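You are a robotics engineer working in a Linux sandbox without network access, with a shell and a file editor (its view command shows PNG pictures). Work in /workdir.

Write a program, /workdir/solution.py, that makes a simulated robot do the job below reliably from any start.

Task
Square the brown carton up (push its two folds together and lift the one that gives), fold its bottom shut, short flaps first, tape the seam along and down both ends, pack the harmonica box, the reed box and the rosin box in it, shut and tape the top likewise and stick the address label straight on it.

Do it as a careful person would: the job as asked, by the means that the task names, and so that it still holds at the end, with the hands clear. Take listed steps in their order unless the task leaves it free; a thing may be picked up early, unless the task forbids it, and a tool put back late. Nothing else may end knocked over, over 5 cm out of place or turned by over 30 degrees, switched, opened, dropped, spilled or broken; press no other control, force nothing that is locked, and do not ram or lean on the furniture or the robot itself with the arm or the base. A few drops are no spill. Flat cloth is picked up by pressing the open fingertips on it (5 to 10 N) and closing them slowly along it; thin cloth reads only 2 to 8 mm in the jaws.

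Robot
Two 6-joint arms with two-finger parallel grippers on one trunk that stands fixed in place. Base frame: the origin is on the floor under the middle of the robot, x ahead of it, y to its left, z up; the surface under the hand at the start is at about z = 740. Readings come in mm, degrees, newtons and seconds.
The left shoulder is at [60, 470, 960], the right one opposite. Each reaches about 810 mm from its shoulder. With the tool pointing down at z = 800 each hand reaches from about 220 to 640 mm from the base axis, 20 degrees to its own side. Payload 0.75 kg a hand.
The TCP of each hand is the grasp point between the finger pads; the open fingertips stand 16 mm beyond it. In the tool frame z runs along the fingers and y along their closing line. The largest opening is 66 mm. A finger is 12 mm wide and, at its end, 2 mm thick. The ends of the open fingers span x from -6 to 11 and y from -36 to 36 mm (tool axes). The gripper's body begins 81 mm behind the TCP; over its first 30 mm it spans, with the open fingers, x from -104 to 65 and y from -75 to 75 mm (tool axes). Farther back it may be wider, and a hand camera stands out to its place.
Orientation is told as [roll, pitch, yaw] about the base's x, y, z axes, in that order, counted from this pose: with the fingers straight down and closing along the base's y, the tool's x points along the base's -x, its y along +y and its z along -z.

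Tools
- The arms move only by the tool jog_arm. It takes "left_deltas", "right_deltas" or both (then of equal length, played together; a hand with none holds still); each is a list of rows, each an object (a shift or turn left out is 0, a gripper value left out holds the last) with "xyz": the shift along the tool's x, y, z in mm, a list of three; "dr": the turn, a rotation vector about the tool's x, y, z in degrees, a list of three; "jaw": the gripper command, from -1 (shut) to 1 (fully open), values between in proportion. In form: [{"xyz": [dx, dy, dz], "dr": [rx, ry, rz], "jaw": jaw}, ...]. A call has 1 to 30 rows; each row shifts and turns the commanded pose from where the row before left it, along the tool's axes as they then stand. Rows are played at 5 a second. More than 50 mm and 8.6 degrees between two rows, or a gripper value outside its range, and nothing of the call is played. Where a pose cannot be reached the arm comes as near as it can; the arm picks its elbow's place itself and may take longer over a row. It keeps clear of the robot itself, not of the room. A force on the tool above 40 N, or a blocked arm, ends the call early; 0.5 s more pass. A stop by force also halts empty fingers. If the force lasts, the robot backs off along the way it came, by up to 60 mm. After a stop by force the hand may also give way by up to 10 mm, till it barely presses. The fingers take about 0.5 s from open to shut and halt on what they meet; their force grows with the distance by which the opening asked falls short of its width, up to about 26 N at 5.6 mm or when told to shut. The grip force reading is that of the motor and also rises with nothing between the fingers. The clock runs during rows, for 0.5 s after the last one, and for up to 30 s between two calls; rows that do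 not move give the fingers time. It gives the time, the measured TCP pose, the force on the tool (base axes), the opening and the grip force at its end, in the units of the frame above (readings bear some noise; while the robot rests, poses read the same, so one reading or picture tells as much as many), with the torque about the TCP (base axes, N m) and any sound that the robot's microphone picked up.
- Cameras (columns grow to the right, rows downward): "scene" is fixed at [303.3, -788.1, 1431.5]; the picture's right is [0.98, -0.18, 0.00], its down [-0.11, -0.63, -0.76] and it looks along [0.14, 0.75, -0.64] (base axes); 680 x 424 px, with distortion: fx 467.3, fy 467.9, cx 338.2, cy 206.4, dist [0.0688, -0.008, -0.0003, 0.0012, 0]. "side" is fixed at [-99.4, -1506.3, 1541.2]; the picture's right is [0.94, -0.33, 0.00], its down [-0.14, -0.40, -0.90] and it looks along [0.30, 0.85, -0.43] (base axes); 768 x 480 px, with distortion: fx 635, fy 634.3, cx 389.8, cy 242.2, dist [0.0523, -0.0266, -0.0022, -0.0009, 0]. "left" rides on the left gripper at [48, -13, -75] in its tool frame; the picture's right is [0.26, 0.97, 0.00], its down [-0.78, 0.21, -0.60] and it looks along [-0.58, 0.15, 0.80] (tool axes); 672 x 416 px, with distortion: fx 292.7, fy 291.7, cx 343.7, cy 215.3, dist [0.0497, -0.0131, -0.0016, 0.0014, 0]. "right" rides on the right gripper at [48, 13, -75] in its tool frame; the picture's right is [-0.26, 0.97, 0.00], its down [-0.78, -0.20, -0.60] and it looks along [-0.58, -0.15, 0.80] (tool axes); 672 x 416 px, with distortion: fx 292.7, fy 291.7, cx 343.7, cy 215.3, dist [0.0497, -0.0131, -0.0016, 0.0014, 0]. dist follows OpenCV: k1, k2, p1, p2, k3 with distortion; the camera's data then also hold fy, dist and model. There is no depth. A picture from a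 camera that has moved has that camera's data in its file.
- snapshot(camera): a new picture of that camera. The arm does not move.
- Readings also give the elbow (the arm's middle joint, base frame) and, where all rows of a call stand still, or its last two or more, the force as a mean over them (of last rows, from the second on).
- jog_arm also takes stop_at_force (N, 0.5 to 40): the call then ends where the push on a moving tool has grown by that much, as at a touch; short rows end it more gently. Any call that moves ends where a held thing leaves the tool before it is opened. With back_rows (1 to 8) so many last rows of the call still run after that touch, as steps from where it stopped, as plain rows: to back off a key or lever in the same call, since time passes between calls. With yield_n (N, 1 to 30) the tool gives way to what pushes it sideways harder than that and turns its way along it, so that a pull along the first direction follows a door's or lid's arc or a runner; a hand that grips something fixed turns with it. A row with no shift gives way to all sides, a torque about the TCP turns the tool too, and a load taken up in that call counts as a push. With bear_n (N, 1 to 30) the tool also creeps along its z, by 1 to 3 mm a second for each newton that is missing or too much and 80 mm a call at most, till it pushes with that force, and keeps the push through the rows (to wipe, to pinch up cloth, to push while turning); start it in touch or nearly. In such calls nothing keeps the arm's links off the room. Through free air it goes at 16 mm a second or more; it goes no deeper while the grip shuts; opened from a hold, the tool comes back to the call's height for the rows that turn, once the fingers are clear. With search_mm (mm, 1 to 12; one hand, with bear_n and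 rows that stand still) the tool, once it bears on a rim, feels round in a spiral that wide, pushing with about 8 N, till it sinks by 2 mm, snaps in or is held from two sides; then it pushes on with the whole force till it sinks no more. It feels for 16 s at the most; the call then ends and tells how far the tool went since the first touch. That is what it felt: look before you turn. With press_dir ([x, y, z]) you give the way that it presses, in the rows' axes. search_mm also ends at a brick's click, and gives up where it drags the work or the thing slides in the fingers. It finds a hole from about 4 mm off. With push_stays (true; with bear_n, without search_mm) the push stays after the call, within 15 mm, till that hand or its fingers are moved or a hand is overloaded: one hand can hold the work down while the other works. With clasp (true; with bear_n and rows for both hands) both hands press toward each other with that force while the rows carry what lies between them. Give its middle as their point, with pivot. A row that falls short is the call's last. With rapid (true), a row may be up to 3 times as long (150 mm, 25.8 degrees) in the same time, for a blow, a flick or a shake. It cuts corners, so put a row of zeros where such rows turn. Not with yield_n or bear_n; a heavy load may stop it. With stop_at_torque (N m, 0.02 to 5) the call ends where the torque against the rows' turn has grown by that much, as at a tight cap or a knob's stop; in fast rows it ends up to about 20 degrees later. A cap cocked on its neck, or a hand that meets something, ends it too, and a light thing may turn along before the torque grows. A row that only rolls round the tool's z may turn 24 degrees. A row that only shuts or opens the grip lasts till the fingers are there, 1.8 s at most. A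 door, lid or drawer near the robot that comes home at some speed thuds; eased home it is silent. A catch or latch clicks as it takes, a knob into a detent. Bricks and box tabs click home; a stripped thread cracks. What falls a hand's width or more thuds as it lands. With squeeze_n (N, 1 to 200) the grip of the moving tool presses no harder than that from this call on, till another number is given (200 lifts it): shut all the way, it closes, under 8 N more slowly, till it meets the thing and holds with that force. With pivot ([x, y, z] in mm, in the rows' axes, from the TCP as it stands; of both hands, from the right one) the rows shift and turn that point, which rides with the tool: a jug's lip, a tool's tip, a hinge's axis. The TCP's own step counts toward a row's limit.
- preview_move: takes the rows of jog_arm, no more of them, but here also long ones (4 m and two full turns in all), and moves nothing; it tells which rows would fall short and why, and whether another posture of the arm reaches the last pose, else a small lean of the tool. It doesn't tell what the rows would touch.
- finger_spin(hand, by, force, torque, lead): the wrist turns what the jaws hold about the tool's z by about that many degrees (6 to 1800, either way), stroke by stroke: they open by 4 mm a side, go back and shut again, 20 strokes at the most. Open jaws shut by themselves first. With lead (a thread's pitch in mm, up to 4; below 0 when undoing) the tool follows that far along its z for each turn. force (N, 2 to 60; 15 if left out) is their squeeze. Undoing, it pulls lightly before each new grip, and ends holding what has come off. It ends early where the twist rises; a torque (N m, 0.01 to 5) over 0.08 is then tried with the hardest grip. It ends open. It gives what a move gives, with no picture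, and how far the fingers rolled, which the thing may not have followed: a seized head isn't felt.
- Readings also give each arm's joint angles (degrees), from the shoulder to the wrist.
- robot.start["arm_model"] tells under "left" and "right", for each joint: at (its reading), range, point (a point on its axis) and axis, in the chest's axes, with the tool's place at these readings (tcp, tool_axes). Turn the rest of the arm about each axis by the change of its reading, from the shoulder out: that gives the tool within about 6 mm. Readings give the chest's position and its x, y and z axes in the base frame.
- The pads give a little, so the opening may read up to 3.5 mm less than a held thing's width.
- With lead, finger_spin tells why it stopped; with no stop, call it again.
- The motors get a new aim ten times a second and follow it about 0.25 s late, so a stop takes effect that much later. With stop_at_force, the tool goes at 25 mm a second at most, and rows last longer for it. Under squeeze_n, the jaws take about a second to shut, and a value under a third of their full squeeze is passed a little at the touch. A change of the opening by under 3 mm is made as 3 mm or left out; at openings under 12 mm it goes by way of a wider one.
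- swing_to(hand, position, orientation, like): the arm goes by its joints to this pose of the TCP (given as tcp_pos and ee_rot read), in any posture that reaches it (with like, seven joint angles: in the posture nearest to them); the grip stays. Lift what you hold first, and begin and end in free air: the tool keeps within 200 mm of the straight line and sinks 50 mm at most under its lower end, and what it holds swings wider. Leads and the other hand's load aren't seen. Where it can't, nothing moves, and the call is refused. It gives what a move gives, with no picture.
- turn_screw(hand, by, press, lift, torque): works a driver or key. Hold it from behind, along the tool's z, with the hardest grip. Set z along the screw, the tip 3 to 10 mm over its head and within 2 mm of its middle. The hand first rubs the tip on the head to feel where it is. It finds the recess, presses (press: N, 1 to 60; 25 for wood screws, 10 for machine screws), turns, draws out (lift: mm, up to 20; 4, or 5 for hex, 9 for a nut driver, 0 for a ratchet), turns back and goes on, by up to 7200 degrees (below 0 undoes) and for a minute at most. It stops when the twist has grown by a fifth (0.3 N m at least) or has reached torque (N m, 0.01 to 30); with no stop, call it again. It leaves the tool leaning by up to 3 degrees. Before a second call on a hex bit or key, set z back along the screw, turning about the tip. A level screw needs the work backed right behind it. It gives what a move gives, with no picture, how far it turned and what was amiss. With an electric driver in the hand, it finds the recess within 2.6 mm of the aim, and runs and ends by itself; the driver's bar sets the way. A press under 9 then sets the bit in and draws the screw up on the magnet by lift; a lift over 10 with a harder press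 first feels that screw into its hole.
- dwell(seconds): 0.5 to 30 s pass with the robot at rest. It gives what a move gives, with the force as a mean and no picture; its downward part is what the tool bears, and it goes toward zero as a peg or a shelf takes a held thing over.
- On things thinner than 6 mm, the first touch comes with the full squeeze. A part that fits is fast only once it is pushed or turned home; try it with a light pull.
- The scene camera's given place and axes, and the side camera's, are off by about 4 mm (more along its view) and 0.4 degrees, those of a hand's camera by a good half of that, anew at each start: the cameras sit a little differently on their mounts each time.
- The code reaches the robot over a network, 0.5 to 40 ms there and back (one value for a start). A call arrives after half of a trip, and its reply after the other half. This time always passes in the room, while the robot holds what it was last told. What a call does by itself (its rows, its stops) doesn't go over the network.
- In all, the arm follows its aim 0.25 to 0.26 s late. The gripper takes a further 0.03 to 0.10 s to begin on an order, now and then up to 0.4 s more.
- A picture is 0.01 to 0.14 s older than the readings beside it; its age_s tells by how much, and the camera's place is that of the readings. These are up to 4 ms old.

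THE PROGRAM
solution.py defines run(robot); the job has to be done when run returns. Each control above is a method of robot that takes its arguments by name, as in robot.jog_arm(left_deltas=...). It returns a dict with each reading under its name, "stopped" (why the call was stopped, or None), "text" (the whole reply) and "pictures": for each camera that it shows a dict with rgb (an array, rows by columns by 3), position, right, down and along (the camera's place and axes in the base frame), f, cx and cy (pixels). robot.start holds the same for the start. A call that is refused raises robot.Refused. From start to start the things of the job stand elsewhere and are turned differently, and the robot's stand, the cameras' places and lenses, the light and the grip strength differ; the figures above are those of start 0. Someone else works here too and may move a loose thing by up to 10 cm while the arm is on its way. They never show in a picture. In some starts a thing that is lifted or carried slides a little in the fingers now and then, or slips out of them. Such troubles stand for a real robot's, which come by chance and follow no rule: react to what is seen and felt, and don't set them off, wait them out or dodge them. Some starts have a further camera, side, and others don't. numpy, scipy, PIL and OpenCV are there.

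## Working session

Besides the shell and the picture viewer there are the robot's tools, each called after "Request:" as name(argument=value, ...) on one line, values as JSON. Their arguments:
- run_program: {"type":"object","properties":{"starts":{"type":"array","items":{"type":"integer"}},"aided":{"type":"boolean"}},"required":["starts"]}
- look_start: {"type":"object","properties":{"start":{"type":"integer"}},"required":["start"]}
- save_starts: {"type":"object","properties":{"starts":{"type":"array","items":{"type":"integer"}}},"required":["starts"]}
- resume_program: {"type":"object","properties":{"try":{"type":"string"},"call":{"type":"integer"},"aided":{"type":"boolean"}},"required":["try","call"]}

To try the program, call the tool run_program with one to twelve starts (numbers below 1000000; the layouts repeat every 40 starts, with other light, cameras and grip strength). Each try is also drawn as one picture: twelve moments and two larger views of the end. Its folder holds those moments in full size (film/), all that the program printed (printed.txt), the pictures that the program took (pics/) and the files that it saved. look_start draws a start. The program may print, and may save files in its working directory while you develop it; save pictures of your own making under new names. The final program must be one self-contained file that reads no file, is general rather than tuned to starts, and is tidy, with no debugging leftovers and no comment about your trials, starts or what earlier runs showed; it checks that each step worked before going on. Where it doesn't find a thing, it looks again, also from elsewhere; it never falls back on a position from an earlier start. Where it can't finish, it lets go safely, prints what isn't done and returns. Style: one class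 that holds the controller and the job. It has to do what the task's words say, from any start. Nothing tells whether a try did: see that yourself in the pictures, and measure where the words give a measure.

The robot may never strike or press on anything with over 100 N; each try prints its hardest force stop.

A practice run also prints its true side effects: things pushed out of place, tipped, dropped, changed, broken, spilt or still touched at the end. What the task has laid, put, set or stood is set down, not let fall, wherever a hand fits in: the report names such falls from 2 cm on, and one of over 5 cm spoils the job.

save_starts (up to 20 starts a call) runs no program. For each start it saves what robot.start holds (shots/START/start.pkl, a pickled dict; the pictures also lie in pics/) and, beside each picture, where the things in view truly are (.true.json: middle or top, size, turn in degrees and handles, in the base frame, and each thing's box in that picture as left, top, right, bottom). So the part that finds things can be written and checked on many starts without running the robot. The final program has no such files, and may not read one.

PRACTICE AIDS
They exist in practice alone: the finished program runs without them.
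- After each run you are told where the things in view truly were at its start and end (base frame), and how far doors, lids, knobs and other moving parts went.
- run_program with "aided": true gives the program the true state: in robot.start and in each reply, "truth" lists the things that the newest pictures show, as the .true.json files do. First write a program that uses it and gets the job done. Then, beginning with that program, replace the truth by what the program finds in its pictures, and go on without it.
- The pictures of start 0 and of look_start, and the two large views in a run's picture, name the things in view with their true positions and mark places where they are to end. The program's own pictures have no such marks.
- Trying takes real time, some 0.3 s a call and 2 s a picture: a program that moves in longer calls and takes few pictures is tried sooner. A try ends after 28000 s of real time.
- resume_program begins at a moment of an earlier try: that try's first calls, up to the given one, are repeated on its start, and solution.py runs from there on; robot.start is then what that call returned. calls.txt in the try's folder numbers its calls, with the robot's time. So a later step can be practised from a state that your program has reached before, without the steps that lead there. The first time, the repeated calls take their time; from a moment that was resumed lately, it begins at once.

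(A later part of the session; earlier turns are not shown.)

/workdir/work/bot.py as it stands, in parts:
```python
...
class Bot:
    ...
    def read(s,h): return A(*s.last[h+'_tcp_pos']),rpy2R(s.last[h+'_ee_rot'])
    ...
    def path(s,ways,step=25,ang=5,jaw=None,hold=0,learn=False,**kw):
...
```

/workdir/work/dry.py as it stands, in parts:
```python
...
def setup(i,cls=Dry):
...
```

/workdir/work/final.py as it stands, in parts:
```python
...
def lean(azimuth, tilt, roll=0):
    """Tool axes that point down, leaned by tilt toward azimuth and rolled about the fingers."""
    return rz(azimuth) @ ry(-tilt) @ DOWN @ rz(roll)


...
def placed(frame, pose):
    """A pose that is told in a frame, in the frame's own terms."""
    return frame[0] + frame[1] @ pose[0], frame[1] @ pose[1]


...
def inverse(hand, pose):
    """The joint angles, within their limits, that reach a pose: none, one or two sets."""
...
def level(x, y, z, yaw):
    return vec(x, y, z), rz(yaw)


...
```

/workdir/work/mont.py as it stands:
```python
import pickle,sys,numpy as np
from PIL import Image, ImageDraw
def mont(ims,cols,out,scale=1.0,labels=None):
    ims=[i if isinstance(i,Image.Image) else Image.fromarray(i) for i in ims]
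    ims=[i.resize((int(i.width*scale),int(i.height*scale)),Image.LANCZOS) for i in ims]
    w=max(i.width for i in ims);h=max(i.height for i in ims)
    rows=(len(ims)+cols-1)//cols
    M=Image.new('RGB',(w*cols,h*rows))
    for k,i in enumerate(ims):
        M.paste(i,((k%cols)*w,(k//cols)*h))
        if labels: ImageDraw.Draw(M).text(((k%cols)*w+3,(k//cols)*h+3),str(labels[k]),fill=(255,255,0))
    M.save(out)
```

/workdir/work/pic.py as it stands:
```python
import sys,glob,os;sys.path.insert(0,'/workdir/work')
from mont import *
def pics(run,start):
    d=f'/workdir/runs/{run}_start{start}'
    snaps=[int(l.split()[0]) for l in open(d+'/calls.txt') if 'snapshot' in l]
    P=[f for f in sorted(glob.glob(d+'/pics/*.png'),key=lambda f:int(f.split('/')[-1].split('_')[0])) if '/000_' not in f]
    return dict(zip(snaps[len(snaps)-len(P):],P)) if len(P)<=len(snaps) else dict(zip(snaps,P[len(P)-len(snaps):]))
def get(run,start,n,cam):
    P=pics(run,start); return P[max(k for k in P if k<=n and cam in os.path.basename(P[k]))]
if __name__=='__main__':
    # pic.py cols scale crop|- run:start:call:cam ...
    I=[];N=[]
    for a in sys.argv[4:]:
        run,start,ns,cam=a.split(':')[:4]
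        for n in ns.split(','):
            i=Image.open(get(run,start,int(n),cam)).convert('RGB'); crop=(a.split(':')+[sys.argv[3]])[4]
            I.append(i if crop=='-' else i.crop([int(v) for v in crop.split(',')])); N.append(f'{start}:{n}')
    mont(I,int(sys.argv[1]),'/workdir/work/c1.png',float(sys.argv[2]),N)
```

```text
truly, at the end (base frame, mm): brown carton middle [444.0, -62.0, 792.0], turned -47.0 degrees; address label middle [355.0, -149.0, 845.0], turned -135.0 degrees; blue tape gun middle [457.0, -531.0, 769.0], turned 9.0 degrees; brown carton right top flap middle [435.0, -181.0, 839.0], turned to 90.5 degrees (shut 90.0, open 0.0); brown carton back top flap middle [352.0, -155.0, 843.0], turned to 90.2 degrees (shut 90.0, open 0.0); brown carton right wall middle [465.0, -212.0, 792.0], turned to 88.4 degrees (shut 90.0, open 0.0); brown carton back wall middle [320.0, -184.0, 792.0], turned to 91.6 degrees (shut 90.0, open 0.0)
truly, parts that move: brown carton left bottom flap turns from 90 (shut) to 0 (open) degrees: 0 at the start, 0 to 148.6 on the way, 89.7 at the end; brown carton left wall turns from 90 (shut) to 0 (open) degrees: 2 at the start, 2 to 135 on the way, 88.4 at the end; brown carton front bottom flap turns from 90 (shut) to 0 (open) degrees: 0 at the start, -0.1 to 90.3 on the way, 90 at the end; brown carton left top flap turns from 90 (shut) to 0 (open) degrees: 0 at the start, 0 to 150 on the way, 90.2 at the end; brown carton front top flap turns from 90 (shut) to 0 (open) degrees: 0 at the start, -0.7 to 90.3 on the way, 90.2 at the end; brown carton back bottom flap turns from 90 (shut) to 0 (open) degrees: 0 at the start, -4.3 to 90.3 on the way, 90 at the end; brown carton back wall turns from 90 (shut) to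 0 (open) degrees: 178 at the start, 45 to 178 on the way, 91.6 at the end; brown carton right bottom flap turns from 90 (shut) to 0 (open) degrees: -0 at the start, -0 to 148.9 on the way, 89.7 at the end

start 21: the program ran to its end; ended at 1557 s after 855 calls; force stops 0; side effects: none; picture: runs/059_start21/film.png
truly, at the start (base frame, mm): brown carton middle [336.0, -215.0, 742.0], turned -77.0 degrees; harmonica box middle [221.0, 56.0, 755.0], turned -92.0 degrees; brown carton inside top [293.0, -225.0, 828.0], turned -77.0 degrees; reed box middle [308.0, 21.0, 753.0], turned -102.0 degrees; rosin box middle [284.0, 197.0, 754.0], turned 144.0 degrees; address label middle [541.0, -42.0, 815.0], turned -87.0 degrees; brown carton back wall middle [375.0, -381.0, 752.0], turned to 178.0 degrees (shut 90.0, open 0.0); brown carton right wall middle [383.0, -415.0, 745.0], turned to 2.0 degrees (shut 90.0, open 0.0); brown carton back top flap middle [466.0, -359.0, 752.0], turned to 0.0 degrees (shut 90.0, open 0.0); brown carton right top flap middle [471.0, -394.0, 745.0], turned to -0.0 degrees (shut 90.0, open 0.0); brown carton back bottom flap middle [284.0, -402.0, 752.0], turned to 0.0 degrees (shut 90.0, open 0.0); label feeder middle [567.0, -40.0, 777.0], turned -87.0 degrees; brown carton right bottom flap middle [296.0, -435.0, 745.0], turned to -0.0 degrees (shut 90.0, open 0.0); brown carton left top flap middle [416.0, -160.0, 749.0], turned to 0.0 degrees (shut 90.0, open 0.0); brown carton left wall middle [328.0, -181.0, 749.0], turned to 2.0 degrees (shut 90.0, open 0.0); blue tape gun middle [419.0, -596.0, 769.0], turned 8.0 degrees
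truly, at the end (base frame, mm): brown carton middle [450.0, -182.0, 792.0], turned -48.0 degrees; address label middle [412.0, -213.0, 845.0], turned -137.0 degrees; brown carton right top flap middle [439.0, -301.0, 839.0], turned to 90.6 degrees (shut 90.0, open 0.0); brown carton back top flap middle [356.0, -273.0, 843.0], turned to 90.2 degrees (shut 90.0, open 0.0); brown carton back wall middle [324.0, -302.0, 792.0], turned to 91.7 degrees (shut 90.0, open 0.0); brown carton right wall middle [468.0, -332.0, 792.0], turned to 88.3 degrees (shut 90.0, open 0.0); blue tape gun middle [427.0, -597.0, 769.0], turned 6.0 degrees; brown carton front top flap middle [418.0, -211.0, 843.0], turned to 90.3 degrees (shut 90.0, open 0.0); brown carton left top flap middle [335.0, -183.0, 839.0], turned to 90.0 degrees (shut 90.0, open 0.0); brown carton back bottom flap middle [356.0, -273.0, 742.0], turned to 90.0 degrees (shut 90.0, open 0.0); brown carton left wall middle [305.0, -151.0, 792.0], turned to 88.3 degrees (shut 90.0, open 0.0)
truly, parts that move: brown carton back wall turns from 90 (shut) to 0 (open) degrees: 178 at the start, 45 to 178 on the way, 91.7 at the end; brown carton right wall turns from 90 (shut) to 0 (open) degrees: 2 at the start, 2 to 135 on the way, 88.3 at the end; brown carton back top flap turns from 90 (shut) to 0 (open) degrees: 0 at the start, -0.4 to 90.3 on the way, 90.2 at the end; brown carton right top flap turns from 90 (shut) to 0 (open) degrees: -0 at the start, -0 to 148.6 on the way, 90.6 at the end; brown carton back bottom flap turns from 90 (shut) to 0 (open) degrees: 0 at the start, -4.3 to 90.3 on the way, 90 at the end; brown carton right bottom flap turns from 90 (shut) to 0 (open) degrees: -0 at the start, -0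 to 148.3 on the way, 89.7 at the end; brown carton left top flap turns from 90 (shut) to 0 (open) degrees: 0 at the start, 0 to 149.4 on the way, 90 at the end; brown carton left wall turns from 90 (shut) to 0 (open) degrees: 2 at the start, 2 to 135 on the way, 88.3 at the end
Couldn't pack the rosin box: the rosin box has moved.

start 39: the program ran to its end; ended at 502 s after 307 calls; force stops 1, the hardest at 40 N; side effects: none; picture: runs/059_start39/film.png
truly, at the start (base frame, mm): brown carton middle [455.0, -216.0, 742.0], turned -172.0 degrees; harmonica box middle [336.0, 187.0, 755.0], turned -108.0 degrees; brown carton inside top [449.0, -172.0, 828.0], turned -172.0 degrees; reed box middle [233.0, 4.0, 753.0], turned 94.0 degrees; rosin box middle [426.0, 149.0, 754.0], turned -77.0 degrees; address label middle [470.0, 20.0, 815.0], turned -90.0 degrees; brown carton back bottom flap middle [274.0, -147.0, 752.0], turned to 0.0 degrees (shut 90.0, open 0.0); brown carton back wall middle [287.0, -240.0, 752.0], turned to 178.0 degrees (shut 90.0, open 0.0); label feeder middle [496.0, 20.0, 777.0], turned -90.0 degrees; brown carton back top flap middle [300.0, -333.0, 752.0], turned to 0.0 degrees (shut 90.0, open 0.0); brown carton right top flap middle [265.0, -334.0, 745.0], turned to -0.0 degrees (shut 90.0, open 0.0); brown carton front bottom flap middle [442.0, -123.0, 742.0], turned to 0.0 degrees (shut 90.0, open 0.0); brown carton left bottom flap middle [478.0, -122.0, 749.0], turned to 0.0 degrees (shut 90.0, open 0.0); brown carton left wall middle [490.0, -211.0, 749.0], turned to 2.0 degrees (shut 90.0, open 0.0); brown carton front top flap middle [468.0, -309.0, 742.0], turned to 0.0 degrees (shut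 90.0, open 0.0); brown carton left top flap middle [503.0, -300.0, 749.0], turned to 0.0 degrees (shut 90.0, open 0.0)
truly, at the end (base frame, mm): harmonica box middle [391.0, 297.0, 755.0], turned 180.0 degrees; brown carton inside top [504.0, -120.0, 829.0], turned -171.0 degrees; reed box middle [268.0, 299.0, 753.0], turned -180.0 degrees; rosin box middle [501.0, 277.0, 754.0], turned 0.0 degrees; address label middle [466.0, 29.0, 815.0], turned -82.0 degrees; blue tape gun middle [364.0, -636.0, 769.0], turned 10.0 degrees; brown carton back top flap middle [357.0, -283.0, 752.0], turned to 0.0 degrees (shut 90.0, open 0.0); brown carton right top flap middle [321.0, -284.0, 745.0], turned to 0.0 degrees (shut 90.0, open 0.0); brown carton back wall middle [342.0, -190.0, 752.0], turned to 178.0 degrees (shut 90.0, open 0.0)
truly, parts that move: brown carton back bottom flap turns from 90 (shut) to 0 (open) degrees: 0 at the start, 0 to 0.5 on the way, 0.4 at the end; brown carton back wall turns from 90 (shut) to 0 (open) degrees: 178 at the start, 178 to 178 on the way, 178 at the end; brown carton back top flap turns from 90 (shut) to 0 (open) degrees: 0 at the start, 0 to 0 on the way, 0 at the end; brown carton right top flap turns from 90 (shut) to 0 (open) degrees: -0 at the start, -0 to -0 on the way, 0 at the end; brown carton front bottom flap turns from 90 (shut) to 0 (open) degrees: 0 at the start, 0 to 1.1 on the way, 0.1 at the end; brown carton left bottom flap turns from 90 (shut) to 0 (open) degrees: 0 at the start, -0.7 to 0 on the way, -0.7 at the end; brown carton left wall turns from 90 (shut) to 0 (open) degrees: 2 at the start, 2 to 2 on the way, 2 at the end; brown carton front top flap turns from 90 (shut) to 0 (open) degrees: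 0 at the start, 0 to 0 on the way, -0 at the end
Couldn't slide the flat carton clear: a move was stopped: stopped in row 4 (right hand): the force on the tool passed its limit at 40 N (the readings are from after the stop); the commanded pose is now the measured one.
Couldn't slide the flat carton clear: there is no room or reach for the next move.
Couldn't slide the flat carton clear: there is no room or reach for the next move.
Couldn't slide the flat carton clear: there is no room or reach for the next move.
Giving up, as it didn't manage to slide the flat carton clear. Not done: square the carton, fold the short bottom flaps, tape the bottom, turn the carton over, pack the reed box, pack the harmonica box, pack the rosin box, fold the short top flaps, tape the top, lay the label on, press the label down.
```

```bash
cd /workdir; for s in 5 8 11 12 16 26 14 29 20 19 21; do echo "--- $s"; grep -E "^== .*tape|in_hand gun|roller|  tape |TROUBLE|taping score|NO RIP" runs/059_start$s/log.txt | sed -E 's/ +/ /g; s/fit \[.*pitch/pitch/; s/truth.*tilt.:/T/; s/heard.*//; s/case[0-9]+ in_hand gun //; s/^== (s[0-9]+ #[0-9]+).*tape the/\n\1/; s/TROUBLE (.{30}).*/!\1/' | tr '\n' ' ' | sed 's/  */ /g; s/ \(s[0-9]* #\)/\n\1/g; s/\. /\.0 /g' | cut -c1-420; echo; done
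```

```text
--- 5

s11 #321 bottom taping score 8.999999999999815 shift [-0.5 3.1 -3.4] turn [-1.2 13.8 0.9] pitch 75.7 T 102} roller [130.0 0.6 -47.2] roller [14.9 1.2 13.9] roller [-117.6 1.3 -45.2] tape left [43.7 43.9] [44.7 46.2] !the tape is missing at the lef
s13 #409 bottom taping score 8.999999999999872 shift [-0.2 0.8 -3.7] turn [-0.7 14.2 1.6] pitch 75.5 T 101} roller [131.3 0.3 -48.9] roller [15.5 2.1 14.7] roller [-122.1 3.1 -48.4] tape left [79.1 79.6] [44.5 46.4] tape left [68.2 69.6] [54.2 55.5] tape right [62.5 74.4] [42.1 43.4] tape right [65.6 66.6] [47.7 49.0 ]
s22 #716 top taping score 8.131592885389487 shift [ 1.0 -0.7 -4.3] turn [-0.9 14.4 0.8] pitch 74.4 T 103} roller [128.5 -1.1 -48.4] roller [15.6 -0.6 15.3] roller [-122.6 0.0 -46.4] tape left [75.3 76.2] [43.4 44.0 ] tape left [58.9 60.3] [51.2 52.9] tape right [74.9 75.4] [42.0 42.5] tape right [54.9 55.2] [44.2 45.2] 

--- 8

s10 #292 bottom taping score 8.999999999999957 shift [ 2.0 0.6 -6.0 ] turn [-1.2 14.1 0.6] pitch 75.7 T 102} !the gun doesn't reach along th
s12 #353 bottom taping score 7.149026371075338 shift [ 0.8 1.2 -6.1] turn [-1.4 14.9 0.5] pitch 74.9 T 101} !the gun doesn't reach along th
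s15 #438 bottom taping score 9.000000000000156 shift [ 0.8 -0.1 -3.8] turn [-0.4 11.6 -0.8] pitch 78.7 T 101} roller [125.3 -0.3 -48.1] roller [12.6 2.6 15.9] roller [-125.6 0.8 -51.1] tape left [75.9 76.8] [43.3 44.5] tape left [48.0 74.8] [48.9 50.0 ] !the tape is missing at the lef
s17 #526 bottom taping score 9.0000000000001 shift [ 1.0 -0.1 -5.7] turn [-1.4 14.8 0.4] pitch 75.6 T 101} !the gun doesn't reach along th 

--- 11

s10 #293 bottom taping score 8.9999999999999 shift [ 2.4 1.4 -5.7] turn [ 0.7 13.1 1.5] pitch 76.3 T 103} roller [126.0 4.8 -44.4] roller [ 9.5 6.1 15.6] roller [-123.1 7.6 -46.8] tape left [75.5 76.2] [42.2 43.4] tape left [45.2 45.9] [46.3 47.5] !the tape is missing at the lef
s12 #379 bottom taping score 9.000000000000071 shift [ 2.2 0.8 -4.9] turn [ 0.0 12.9 1.4] pitch 76.1 T 103} roller [126.2 3.5 -45.9] roller [ 9.8 5.5 15.6] roller [-122.1 5.8 -47.9] tape left [75.5 76.3] [42.2 43.2] tape left [46.0 50.2] [45.5 46.9] !the tape is missing at the lef
s14 #467 bottom taping score 8.999999999999787 shift [ 1.9 -0.0 -5.3] turn [-0.1 13.1 1.3] pitch 76.3 T 102} roller [126.3 2.7 -46.2] roller [ 9.7 3.8 15.1] roller [-122.3 2.3 -46.8] tape left [75.2 76.1] [42.0 43.4] tape left [45.8 48.3] [46.1 46.7] !the tape is missing at the lef
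s16 #556 bottom taping score 8.999999999999872 shift [ 1.3 1.9 -5.1] turn [-0.4 13.2 1.4] pitch 76.3 T 102} roller [125.0 3.3 -47.8] roller [ 8.5 5.5 15.4] roller [-122.8 3.6 -48.5] tape left [75.3 76.1] [41.8 43.2] tape left [46.4 48.0 ] [45.6 46.6] !the tape is missing at the lef 

--- 12

s11 #282 bottom taping score 8.999999999999929 shift [ 3.6 3.9 -9.8] turn [-0.6 13.3 1.2] pitch 76.0 T 101} !the gun doesn't reach along th
s13 #345 bottom taping score -1000 !the gun doesn't reach along th
s16 #422 bottom taping score 8.999999999999929 shift [ 5.4 0.7 -6.3] turn [-0.4 13.1 1.7] pitch 75.8 T 101} !the gun doesn't reach along th
s18 #484 bottom taping score 8.999999999999957 shift [ 2.4 0.7 -7.1] turn [-0.8 12.8 1.5] pitch 76.0 T 102} !the gun doesn't reach along th 

--- 16

s11 #282 bottom taping score 9.000000000000014 shift [ 1.4 1.8 -5.0 ] turn [-0.5 13.4 1.1] pitch 75.9 T 100} !the gun doesn't reach along th
s13 #344 bottom taping score 4.363109642550337 shift [ 2.3 -0.2 -6.1] turn [ 0.1 15.3 1.3] pitch 74.3 T 102} !the gun doesn't reach along th
s16 #429 bottom taping score 8.999999999999872 shift [ 3.0 -0.8 -6.2] turn [-0.3 13.4 1.7] pitch 75.9 T 102} roller [123.6 0.4 -50.6] NO RIP shift [ 3.4 -0.9 -4.9] turn [-0.5 16.2 1.2] pitch 83.9 T 92} !the gun doesn't reach along th
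s18 #504 bottom taping score 8.999999999999929 !a move was stopped: row 5 step 

--- 26

s12 #309 bottom taping score 8.999999999999986 shift [ 3.1 1.5 -2.4] turn [ 1.4 -0.9 2.1] pitch 85.5 T 90} roller [135.3 0.7 -46.8] roller [10.7 1.8 12.7] roller [-122.1 5.9 -44.3] tape left [75.3 76.8] [43.2 44.1] tape left [69.6 71.6] [48.4 49.2] tape right [74.0 74.8] [42.3 43.4] tape right [69.1 69.8] [51.4 52.6]
s21 #619 top taping score 9.000000000000043 shift [ 2.6 2.0 -2.8] turn [0.4 0.3 1.2] pitch 86.0 T 91} roller [131.6 -1.7 -47.0 ] roller [ 9.9 0.5 14.4] roller [-122.6 4.9 -44.8] tape left [75.8 76.6] [43.7 44.7] tape left [59.1 60.2] [46.0 48.9] tape right [73.2 74.0 ] [42.2 43.2] tape right [64.1 64.9] [49.4 51.0 ] 

--- 14

s12 #323 bottom taping score 9.000000000000185 shift [ 0.8 -1.0 -1.0 ] turn [-0.3 1.9 -0.1] pitch 86.6 T 93} roller [125.6 1.4 -45.4] roller [ 7.1 2.0 15.4] roller [-125.6 -0.3 -44.8] tape left [74.8 76.2] [42.7 44.2] tape left [73.0 74.2] [49.5 50.6] tape right [69.1 70.6] [42.2 43.9] tape right [70.4 70.7] [51.0 51.4] !a move was stopped: stopped in
s23 #665 top taping score 7.314752104073811 shift [ 1.5 0.9 -1.0 ] turn [-0.6 3.0 0.5] pitch 85.6 T 93} roller [128.6 -2.5 -50.2] roller [11.8 -0.0 14.3] roller [-122.3 -7.2 -47.8] tape left [75.3 76.7] [42.9 44.0 ] tape left [56.6 57.5] [48.0 50.2] tape right [74.1 74.8] [42.4 43.0 ] tape right [53.2 54.5] [48.5 49.3] !the tape is missing at the rig
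s25 #755 top taping score 7.284773263401114 shift [ 8.5 0.0 -0.6] turn [-1.6 1.8 0.6] pitch 86.2 T 91} roller [127.6 0.3 -48.6] roller [13.1 -1.0 14.7] roller [-121.8 -5.3 -46.0 ] tape left [74.8 76.1] [42.2 43.7] tape left [56.3 57.1] [47.0 52.1] tape right [74.2 75.1] [42.6 43.1] tape right [53.0 54.6] [48.4 49.7] !the tape is missing at the rig
s27 #846 top TROUBLE the gun has moved
s29 #881 top taping score 4.8671217393413 shift [ 1.7 0.0 -2.4] turn [-0.5 2.9 0.9] pitch 85.3 T 93} roller [130.1 -0.2 -47.5] roller [10.1 -0.0 14.5] roller [-120.7 -2.7 -44.8] tape left [76.0 76.9] [43.0 44.5] tape left [55.1 58.2] [50.5 53.1] !the tape is missing at the lef 

--- 29

s11 #280 bottom taping score 8.999999999999957 shift [-0.4 0.2 0.7] turn [-0.4 3.2 1.2] pitch 85.3 T 92} roller [133.1 -1.3 -47.3] roller [11.6 -2.5 12.3] roller [-121.5 -4.1 -48.0 ] tape left [74.2 75.4] [41.5 42.8] tape left [66.0 68.9] [46.8 47.3] tape right [72.3 73.2] [42.3 43.6] tape right [67.7 68.2] [51.4 52.2]
s20 #585 top taping score 8.324023997590885 shift [ 0.1 0.1 -0.0 ] turn [0.2 3.1 1.7] pitch 85.3 T 93} roller [131.7 -2.3 -51.5] roller [13.2 -0.2 12.0 ] roller [-119.3 -3.0 -49.8] tape left [74.8 76.1] [42.5 44.7] tape left [61.2 61.8] [48.8 50.7] tape right [74.5 75.4] [42.5 42.9] tape right [55.7 56.7] [48.2 48.9] 

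--- 20

s10 #264 bottom taping score 8.999999999999844 shift [ 0.9 0.6 -2.2] turn [0.2 0.4 1.1] pitch 86.1 T 91} roller [131.1 -2.2 -45.7] roller [ 8.0 -1.7 12.9] roller [-123.2 -1.6 -45.6] tape left [75.0 76.1] [42.7 43.8] tape left [72.6 74.8] [47.9 48.5] tape right [73.6 74.5] [43.1 44.1] tape right [70.8 71.9] [52.1 53.8] !the left arm finds no free way !the reed box doesn't come with
s23 #664 top taping score 9.000000000000156 shift [ 1.3 -0.9 -2.6] turn [0.2 1.5 1.6] pitch 85.3 T 90} roller [130.1 -1.5 -46.8] roller [ 6.0 -2.2 13.4] roller [-125.5 0.7 -48.0 ] tape left [75.4 76.5] [43.5 44.5] tape left [62.9 64.1] [47.2 49.0 ] tape right [73.0 74.6] [43.8 45.0 ] tape right [64.2 66.2] [51.8 53.4] 

--- 19

s10 #292 bottom taping score 9.000000000000043 shift [ 2.0 2.2 -7.6] turn [-0.7 12.9 0.8] pitch 76.0 T 102} roller [130.2 -0.5 -48.3] roller [13.6 1.3 14.1] roller [-122.9 1.0 -45.3] tape left [76.2 77.5] [42.3 43.9] tape left [79.2 81.8] [48.0 48.9] tape right [72.9 73.7] [41.8 43.1] tape right [70.6 72.2] [52.9 53.9]
s19 #606 top taping score 8.999999999999929 shift [ 2.4 2.1 -6.7] turn [-0.7 13.7 0.6] pitch 75.6 T 101} roller [128.7 3.0 -48.4] roller [ 9.4 1.2 13.7] roller [-122.1 1.0 -48.1] tape left [76.4 77.3] [42.5 44.4] tape left [57.6 59.0 ] [49.6 53.0 ] tape right [74.4 75.5] [42.3 42.7] tape right [58.2 60.1] [51.1 51.8] 

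--- 21

s11 #333 bottom taping score 9.000000000000071 shift [ 1.4 2.2 -9.2] turn [-0.5 13.4 -0.1] pitch 76.1 T 104} roller [128.2 -0.0 -48.8] roller [ 8.7 0.6 14.2] roller [-123.0 -0.8 -50.7] tape left [75.1 76.5] [43.1 44.4] tape left [67.9 70.0 ] [51.4 52.2] tape right [71.6 72.3] [42.5 43.4] tape right [68.2 68.9] [47.8 49.3] TROUBLE the rosin box has moved
s22 #662 top taping score 9.000000000000043 shift [ 3.6 4.1 -5.8] turn [-0.7 13.0 0.4] pitch 76.7 T 102} roller [128.1 -2.0 -51.0 ] roller [ 9.0 3.0 15.9] roller [-122.5 -7.9 -55.4] tape left [73.2 74.8] [42.6 44.1] tape left [57.5 58.1] [48.7 49.4] tape right [73.0 73.6] [42.2 42.6] tape right [52.8 53.2] [44.8 45.9] 
```

```bash
cd /workdir; awk '/^== s10 /,/^== s11 /' runs/059_start11/log.txt | grep -v "chosen\|case" | sed 's/  */ /g; s/\.0\([],) ]\)/\1/g' | cut -c1-200 | tail -n +7; echo; awk '/^== s10 /,/^== s11 /' runs/059_start19/log.txt | grep -v "chosen\|case" | sed 's/  */ /g; s/\.0\([],) ]\)/\1/g' | cut -c1-200 | tail -n +7
```

```text
 carton [299, -177, 876] -51 90 bbf=90 btf=0 fbf=90 ftf=2 lbf=90 lw=88 rbf=90 ('blue ', [544, -601, 870], 10, 13)
 taping score 8.9999999999999
on #339 L p[319 -62 948] e[ 8 -10 40] F[ 1 1 21] g65.6 R p[ 472 -242 1065] e[ 10 -14 4] F[10 0 -2] g22.4
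 carton [299, -177, 876] -51 90 bbf=90 btf=0 fbf=90 ftf=2 lbf=90 lw=88 rbf=90 rw=88 ('blue ', [481, -256, 1026], -24, 93)
 roller [126. 4.8 -44.4] heard 1 {'rip'}
half #342 L p[319 -62 948] e[ 8 -10 40] F[ 1 1 20] g65.6 R p[ 381 -128 1127] e[ 4 -3 17] F[-3 -7 -1] g21.8
 carton [299, -177, 876] -51 90 bbf=90 btf=0 fbf=90 ftf=2 lbf=90 lw=88 rbf=90 rw=88 ('blue ', [392, -146, 1089], -41, 92)
 roller [ 9.5 6.1 15.6] heard 6 {'rip'}
second #350 L p[408 -71 945] e[ 3 -8 38] F[ 0 0 19] g0 R p[ 215 84 1002] e[-13 7 2] F[-3 21 -4] g23.0
 carton [300, -177, 876] -51 90 bbf=90 fbf=90 ftf=2 lbf=90 lw=88 rbf=90 rw=88 ('blue ', [236, 49, 988], -49, 92)
 roller [-123.1 7.6 -46.8] heard 10 {'rip'}
 SOUND #351 heard: snap
down #358 L p[427 -56 986] e[1 0 0] F[ 2 -3 -2] g0 R p[ 512 -627 770] e[ 2 -2 4] F[-5 3 3] g21.8
 carton [300, -177, 876] -51 90 bbf=90 fbf=90 lbf=90 lw=88 rbf=90 rw=88 ('blue ', [549, -601, 771], 10, 1)
 tape left [75.5 76.2] [42.2 43.4]
 tape left [45.2 45.9] [46.3 47.5]
 TROUBLE the tape is missing at the left end
== s11 #371 t=735 13:30 recover

 carton [305, -181, 876] -49 90 bbf=90 btf=0 fbf=90 ftf=3 lbf=90 lw=88 rbf=90 ('blue ', [452, -537, 873], 7, 12)
 taping score 9.000000000000043
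on #339 L p[327 -63 946] e[ 9 -11 40] F[ 1 -1 20] g65.8 R p[ 479 -242 1064] e[ 11 -14 0] F[11 0 -2] g22.0
 carton [305, -181, 876] -49 90 bbf=90 fbf=90 ftf=3 lbf=90 lw=88 rbf=90 rw=88 ('blue ', [488, -260, 1022], -44, 90)
 roller [130.2 -0.5 -48.3] heard 1 {'rip'}
half #343 L p[327 -63 946] e[ 9 -11 39] F[ 1 -1 20] g65.8 R p[ 386 -130 1128] e[ 6 -3 16] F[-3 -6 0] g21.8
 carton [305, -181, 876] -49 90 bbf=90 fbf=90 ftf=3 lbf=90 lw=88 rbf=90 rtf=0 rw=88 ('blue ', [399, -152, 1089], -51, 90)
 roller [13.6 1.3 14.1] heard 5 {'rip'}
second #351 L p[414 -68 945] e[ 3 -8 38] F[-1 0 18] g0 R p[ 211 80 1006] e[-15 6 5] F[-4 13 -2] g23.0
 carton [306, -180, 876] -49 90 bbf=90 fbf=90 lbf=90 lw=88 rbf=90 rtf=0 rw=88 ('blue ', [237, 42, 994], -49, 92)
 roller [-122.9 1. -45.3] heard 10 {'rip'}
 SOUND #352 heard: snap
down #360 L p[434 -54 986] e[2 0 1] F[ 1 -3 -2] g0 R p[ 412 -560 770] e[4 0 3] F[-3 1 2] g21.8
 carton [306, -180, 876] -49 90 bbf=90 fbf=90 lbf=90 lw=88 rbf=90 rtf=0 rw=88 ('blue ', [454, -536, 773], 8, 2)
 tape left [76.2 77.5] [42.3 43.9]
 tape left [79.2 81.8] [48. 48.9]
 tape right [72.9 73.7] [41.8 43.1]
 tape right [70.6 72.2] [52.9 53.9]
== s11 #376 t=763 13:31 turn the carton over
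```

```bash
cd /workdir/work; python3 pic.py 3 1 - 059:11:371,457:left:150,60,600,416 059:19:372:left:150,60,600,416 059:11:350:scene:130,20,580,376 059:19:351:scene:130,20,580,376 059:8:518:left:150,60,600,416
```

```text
(no output)
```

View /workdir/work/c1.png

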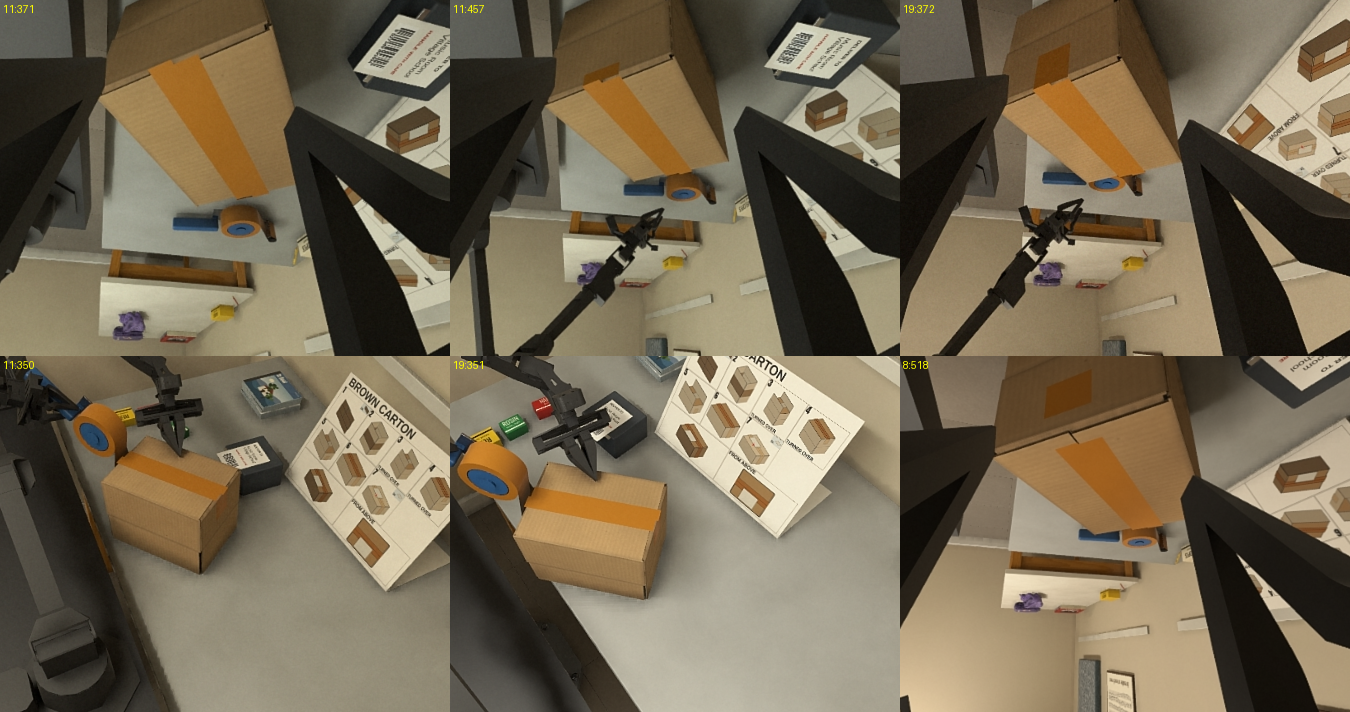

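```bash
cd /workdir; cat > work/tapes.py <<'E'
import sys,re,glob,numpy as np
np.set_printoptions(suppress=True,precision=0)
for f in sum([sorted(glob.glob('/workdir/runs/%s*/log.txt'%r)) for r in sys.argv[1:]],[]):
    for sec in open(f).read().split('\n== ')[1:]:
        if ' tape the' not in sec.split('\n')[0] or '\nsecond' not in sec: continue
        end='top' if 'top' in sec.split('\n')[0] else 'bot'; out=[]; ns={}
        for tag in('on','half','second'):
            m=list(re.finditer(r'\n%s #(\d+) .*R p.* g([\d.]+)\n +carton \[(.*?)\] (\S+) .*\(\'blue \', \[(.*?)\], (\S+), (\S+)\)'%tag,sec))
            if not m: continue
            m=m[-1]; ns[tag]=int(m[1]); c=np.array(eval(m[3])); yaw=float(m[4]); g=np.array(eval(m[5])); a=np.radians(yaw); X=np.array([np.cos(a),np.sin(a),0]); Y=np.array([-X[1],X[0],0])
            c=c+86.7*Y*(1 if end=='bot' else -1)+[0,0,52.5]; d=g-c; x,y,z=d@X,d@Y,d[2]
            if tag=='second': p=np.degrees(np.arccos((-135.5-x)/149.9))-19.3; zz=z-149.9*np.sin(np.radians(p+19.3))
            elif tag=='half': p=np.degrees(np.arcsin(min(1,(z-12)/149.9)))-19.3
            if tag!='on': out.append('%s y%+.0f dyaw%+.0f T%.0f g%s'%(tag[0],y,float(m[6])-yaw,float(m[7]),m[2])+(' p%.0f z%.0f'%(p,zz) if tag=='second' else ''))
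        sn=[int(n) for n in re.findall(r'SOUND #(\d+).*snap',sec)]
        where=['on' if n<=ns.get('on',0) else 'h' if n<=ns.get('half',0) else '2nd' if n<=ns.get('second',0) else 'cut' for n in sn]
        t=re.findall(r'tape (left|right) \[ *([\d.]+).*\] \[ *([\d.]+)',sec)
        print(f.split('/')[-2][1:].replace('_start',':'),end,' | '.join(out),where,[int(float(a)-float(b)) for _,a,b in t])
E
python3 work/tapes.py 059 058
```

```text
59:11 bot h y+5 dyaw+10 T92 g21.8 | s y+6 dyaw+2 T92 g23.0 p38 z-67 ['cut'] [33, -1]
59:11 bot h y+4 dyaw+9 T92 g21.8 | s y+5 dyaw+1 T92 g23.0 p39 z-68 ['cut'] [33, 0]
59:11 bot h y+4 dyaw-1 T90 g21.8 | s y+4 dyaw-1 T90 g22.7 p39 z-67 ['cut'] [33, 0]
59:11 bot h y+5 dyaw+0 T90 g21.8 | s y+4 dyaw-1 T90 g23.0 p38 z-69 ['cut'] [33, 0]
59:14 bot h y+3 dyaw+6 T91 g21.8 | s y+2 dyaw+0 T90 g22.4 p38 z-61 ['cut'] [32, 23, 26, 19]
59:14 top h y+4 dyaw+0 T88 g24.8 | s y-2 dyaw+1 T91 g23.4 p39 z-72 ['on', 'h', '2nd', 'cut'] [32, 8, 31, 4]
59:14 top h y+0 dyaw+2 T89 g24.1 | s y-3 dyaw+1 T91 g23.4 p39 z-71 ['on', 'h', '2nd', 'cut'] [32, 9, 31, 4]
59:14 top h y+1 dyaw-2 T90 g21.8 | s y+4 dyaw-1 T88 g22.8 p39 z-64 ['2nd', 'cut'] [33, 4]
59:19 bot h y+3 dyaw-2 T90 g21.8 | s y+7 dyaw+0 T92 g23.0 p40 z-63 ['cut'] [33, 31, 31, 17]
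59:19 top h y+5 dyaw-3 T90 g21.8 | s y+4 dyaw+0 T89 g22.8 p40 z-65 ['on', 'h', '2nd', 'cut'] [33, 8, 32, 7]
59:20 bot h y-3 dyaw-4 T90 g21.7 | s y+6 dyaw-3 T90 g22.4 p39 z-61 ['cut'] [32, 24, 30, 18]
59:20 top h y-2 dyaw-1 T90 g22.0 | s y-2 dyaw+0 T89 g22.0 p38 z-64 ['2nd', 'cut'] [31, 15, 29, 12]
59:21 bot h y+2 dyaw-2 T90 g21.6 | s y+7 dyaw-3 T89 g22.7 p38 z-69 ['cut'] [31, 16, 29, 20]
59:21 top h y+4 dyaw+2 T90 g22.1 | s y-5 dyaw+1 T89 g22.7 p39 z-75 ['h', '2nd', 'cut'] [30, 8, 30, 8]
59:26 bot h y+3 dyaw+2 T90 g22.0 | s y+4 dyaw+0 T90 g22.1 p36 z-58 ['cut'] [32, 21, 31, 17]
59:26 top h y+2 dyaw+10 T92 g22.0 | s y+4 dyaw+2 T91 g22.1 p36 z-59 ['2nd', 'cut'] [32, 13, 31, 14]
59:29 bot h y+1 dyaw+0 T90 g21.8 | s y+3 dyaw-2 T90 g22.4 p37 z-63 ['cut'] [32, 19, 30, 16]
59:29 top h y+3 dyaw+1 T90 g21.8 | s y+1 dyaw+1 T89 g22.8 p39 z-69 ['on', 'h', '2nd', 'cut'] [32, 12, 32, 7]
59:5 bot h y+0 dyaw-11 T83 g25.6 | s y-5 dyaw-17 T85 g23.0 p38 z-62 ['2nd'] [-1]
59:5 bot h y+0 dyaw-7 T85 g24.8 | s y-2 dyaw-2 T90 g23.0 p38 z-70 ['h', 'cut'] [34, 14, 20, 17]
59:5 top h y-3 dyaw-7 T86 g24.1 | s y-3 dyaw-2 T90 g23.0 p39 z-69 ['on', 'h', '2nd', 'cut'] [31, 7, 32, 10]
59:8 bot h y+5 dyaw+1 T89 g24.4 | s y+3 dyaw-1 T91 g23.7 p39 z-73 ['2nd', 'cut'] [32, 0]
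58:0 bot h y+1 dyaw-6 T89 g21.8 | s y+5 dyaw-2 T89 g22.1 p37 z-58 ['cut'] [33, 0]
58:0 bot h y-1 dyaw-9 T89 g21.8 | s y+2 dyaw-3 T89 g22.1 p37 z-59 ['cut'] [33, 21, 30, 23]
58:0 top h y-1 dyaw-12 T88 g21.8 | s y+0 dyaw-3 T88 g22.4 p38 z-63 ['cut'] [32, 14, 32, 9]
58:11 bot h y+4 dyaw+8 T91 g21.8 | s y+6 dyaw-1 T89 g21.8 p35 z-57 ['cut'] [33, -1]
58:11 bot h y+4 dyaw+1 T90 g21.8 | s y+5 dyaw+0 T89 g22.1 p36 z-60 ['cut'] [34, -1]
58:11 bot h y+4 dyaw+0 T90 g21.8 | s y+5 dyaw+0 T89 g22.1 p35 z-54 ['cut'] [34, -1]
58:13 bot h y+1 dyaw-1 T90 g21.8 | s y+3 dyaw+0 T90 g22.1 p37 z-58 ['cut'] [32, 30, 25, 25]
58:13 top h y+3 dyaw-14 T88 g22.0 | s y+6 dyaw-4 T87 g22.0 p36 z-61 [] [32, 6, 31, 8]
58:2 bot h y+1 dyaw-15 T88 g21.9 | s y+1 dyaw-3 T89 g22.4 p37 z-57 ['cut'] [33, 20, 30, 18]
58:2 top h y+3 dyaw-13 T88 g21.8 | s y+4 dyaw-4 T88 g22.1 p38 z-63 ['cut'] [31, -2]
58:2 top h y-1 dyaw-5 T89 g21.9 | s y+0 dyaw-1 T88 g22.4 p38 z-61 ['cut'] [31, 12, 31, 8]
58:25 bot h y+3 dyaw-1 T90 g21.8 | s y+5 dyaw-1 T90 g22.1 p36 z-66 ['cut'] [34, 17, 32, 7]
58:25 top h y+1 dyaw-3 T90 g21.8 | s y+4 dyaw-2 T89 g22.1 p37 z-63 ['cut'] [32, 14, 30, 10]
58:26 bot h y+0 dyaw+6 T91 g21.8 | s y+4 dyaw+1 T91 g21.8 p35 z-52 ['cut'] [32, 0]
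58:26 bot h y+3 dyaw+7 T91 g22.0 | s y+5 dyaw+0 T90 g21.8 p35 z-56 ['cut'] [32, 0]
58:26 bot h y+3 dyaw+4 T91 g21.8 | s y+6 dyaw+0 T90 g21.8 p35 z-53 ['cut'] [33, 22, 25, 17]
58:26 top h y+1 dyaw+4 T91 g22.0 | s y+4 dyaw-1 T90 g21.8 p35 z-57 ['cut'] [32, -1]
58:26 top h y+2 dyaw+2 T90 g21.8 | s y+4 dyaw+0 T90 g21.8 p35 z-56 ['cut'] []
58:4 bot h y-0 dyaw-4 T90 g21.7 | s y+6 dyaw+0 T91 g22.0 p38 z-50 ['cut'] [34, 25, 30, 14]
58:4 top h y+3 dyaw+16 T92 g21.7 | s y+2 dyaw+2 T91 g22.0 p38 z-59 ['cut'] [32, 13, 31, 10]
```

```bash
cd /workdir/work; export OMP_NUM_THREADS=1; cat > /tmp/tp.py <<'E'
import sys; sys.path.insert(0,'/workdir/work')
from dry import *
b=setup(1)
def rolling(top,grasp,x,z,pitch):
    axes=ry(pitch)@rx(90); return placed(placed(top,(vec(x,0,z)-axes@ROLLER,axes)),grasp)
for z in (927,842):
  for c in ((372,-130,-50),(400,-90,-52)):
    top=level(c[0],c[1],z,c[2])
    for tilt in (45,52):
        g=(vec(-38,-16.5,-3),lean(0,tilt,180)); print(z,c,tilt)
        for x,zz,p in ((134,-47,88),(110,14,80),(5,14,80),(-104,14,66),(-128,13,56),(-143,6,45),(-134,-10,31),(-134,-48,31),(-134,-48,15),(-134,-48,0),(-194,50,70)):
            P=rolling(top,g,x,zz,p); w=P[0]-HAND*P[1][:,2]
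            print('   ',(x,zz,p),'wrist',w.round(),'r %.0f'%np.linalg.norm(w-SHOULDER[RIGHT]),*[q.round() for q in inverse(RIGHT,P)][:1]) if tilt==52 or p<40 else 0
E
python3 /tmp/tp.py | sed 's/\. / /g; s/\.\]/]/g; s/  */ /g' | head -64
```

```text
927 (372, -130, -50) 45
 (-134, -10, 31) wrist [ 14 81 1111] r 573 [ 95 45 49 -68 94 29]
 (-134, -48, 31) wrist [ 14 81 1073] r 565 [ 95 46 54 -68 91 34]
 (-134, -48, 15) wrist [-14 115 994] r 590 [ 97 62 37 -78 99 23]
 (-134, -48, 0) wrist [-26 129 912] r 608
927 (372, -130, -50) 52
 (134, -47, 88) wrist [ 380 -326 1218] r 435 [ 24 -1 99 11 45 -22]
 (110, 14, 80) wrist [ 334 -271 1279] r 465 [36 -4 91 -7 54 -6]
 (5, 14, 80) wrist [ 267 -191 1279] r 471 [ 53 -2 89 -19 58 15]
 (-104, 14, 66) wrist [ 145 -46 1262] r 528 [ 79 15 70 -41 78 33]
 (-128, 13, 56) wrist [ 94 14 1238] r 559 [ 86 27 57 -49 88 32]
 (-143, 6, 45) wrist [ 50 67 1195] r 586 [ 91 41 41 -57 98 26]
 (-134, -10, 31) wrist [ 19 104 1119] r 597 [ 94 53 31 -67 103 20]
 (-134, -48, 31) wrist [ 19 104 1081] r 588 [ 94 53 39 -65 100 27]
 (-134, -48, 15) wrist [-10 138 998] r 613
 (-134, -48, 0) wrist [-23 154 912] r 631
 (-194, 50, 70) wrist [ 101 6 1305] r 589 [ 85 30 38 -39 93 29]
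927 (400, -90, -52) 45
 (-134, -10, 31) wrist [ 50 134 1111] r 622
 (-134, -48, 31) wrist [ 50 134 1073] r 614
 (-134, -48, 15) wrist [ 23 168 994] r 640
 (-134, -48, 0) wrist [ 11 183 912] r 657
927 (400, -90, -52) 52
 (134, -47, 88) wrist [ 401 -286 1218] r 465 [ 28 6 91 6 46 -13]
 (110, 14, 80) wrist [ 357 -230 1279] r 497 [ 39 4 81 -10 57 0]
 (5, 14, 80) wrist [ 292 -147 1279] r 510 [ 54 8 77 -20 62 17]
 (-104, 14, 66) wrist [ 176 2 1262] r 573 [ 76 28 50 -40 83 28]
 (-128, 13, 56) wrist [ 127 64 1238] r 606
 (-143, 6, 45) wrist [ 85 118 1195] r 634
 (-134, -10, 31) wrist [ 56 156 1119] r 646
 (-134, -48, 31) wrist [ 56 156 1081] r 637
 (-134, -48, 15) wrist [ 28 191 998] r 663
 (-134, -48, 0) wrist [ 15 207 912] r 680
 (-194, 50, 70) wrist [ 134 55 1305] r 633
842 (372, -130, -50) 45
 (-134, -10, 31) wrist [ 14 81 1026] r 557 [ 95 49 58 -68 89 40]
 (-134, -48, 31) wrist [ 14 81 988] r 554 [ 95 52 59 -68 87 45]
 (-134, -48, 15) wrist [-14 115 909] r 591
 (-134, -48, 0) wrist [-26 129 827] r 620
842 (372, -130, -50) 52
 (134, -47, 88) wrist [ 380 -326 1133] r 391 [ 24 3 111 17 30 -28]
 (110, 14, 80) wrist [ 334 -271 1194] r 411 [ 36 -3 106 -9 38 -3]
 (5, 14, 80) wrist [ 267 -191 1194] r 418 [ 53 -1 104 -24 43 22]
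 (-104, 14, 66) wrist [ 145 -46 1177] r 484 [ 79 16 85 -44 66 44]
 (-128, 13, 56) wrist [ 94 14 1153] r 522 [ 86 27 72 -50 78 44]
 (-143, 6, 45) wrist [ 50 67 1110] r 558 [ 91 40 57 -56 88 40]
 (-134, -10, 31) wrist [ 19 104 1034] r 580 [ 94 55 45 -64 97 34]
 (-134, -48, 31) wrist [ 19 104 996] r 576 [ 94 57 47 -64 94 38]
 (-134, -48, 15) wrist [-10 138 913] r 614
 (-134, -48, 0) wrist [-23 154 827] r 643
 (-194, 50, 70) wrist [ 101 6 1220] r 544 [ 85 24 64 -40 77 42]
842 (400, -90, -52) 45
 (-134, -10, 31) wrist [ 50 134 1026] r 607
 (-134, -48, 31) wrist [ 50 134 988] r 604
 (-134, -48, 15) wrist [ 23 168 909] r 641
 (-134, -48, 0) wrist [ 11 183 827] r 668
842 (400, -90, -52) 52
 (134, -47, 88) wrist [ 401 -286 1133] r 424 [ 28 10 102 9 30 -16]
 (110, 14, 80) wrist [ 357 -230 1194] r 448 [ 39 5 96 -13 41 4]
 (5, 14, 80) wrist [ 292 -147 1194] r 461 [ 54 8 92 -25 47 25]
 (-104, 14, 66) wrist [ 176 2 1177] r 533 [ 76 26 68 -42 70 39]
 (-128, 13, 56) wrist [ 127 64 1153] r 572 [ 83 40 50 -49 83 36]
 (-143, 6, 45) wrist [ 85 118 1110] r 607
 (-134, -10, 31) wrist [ 56 156 1034] r 630
```

```bash
cd /workdir/work; python3 pic.py 4 2 - 059:11:350,365,460,640:scene:220,90,390,250 059:5:405,490:scene:200,90,370,250 059:8:522:scene:220,90,390,250 059:14:752:scene:260,120,430,280
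```

```text
(no output)
```

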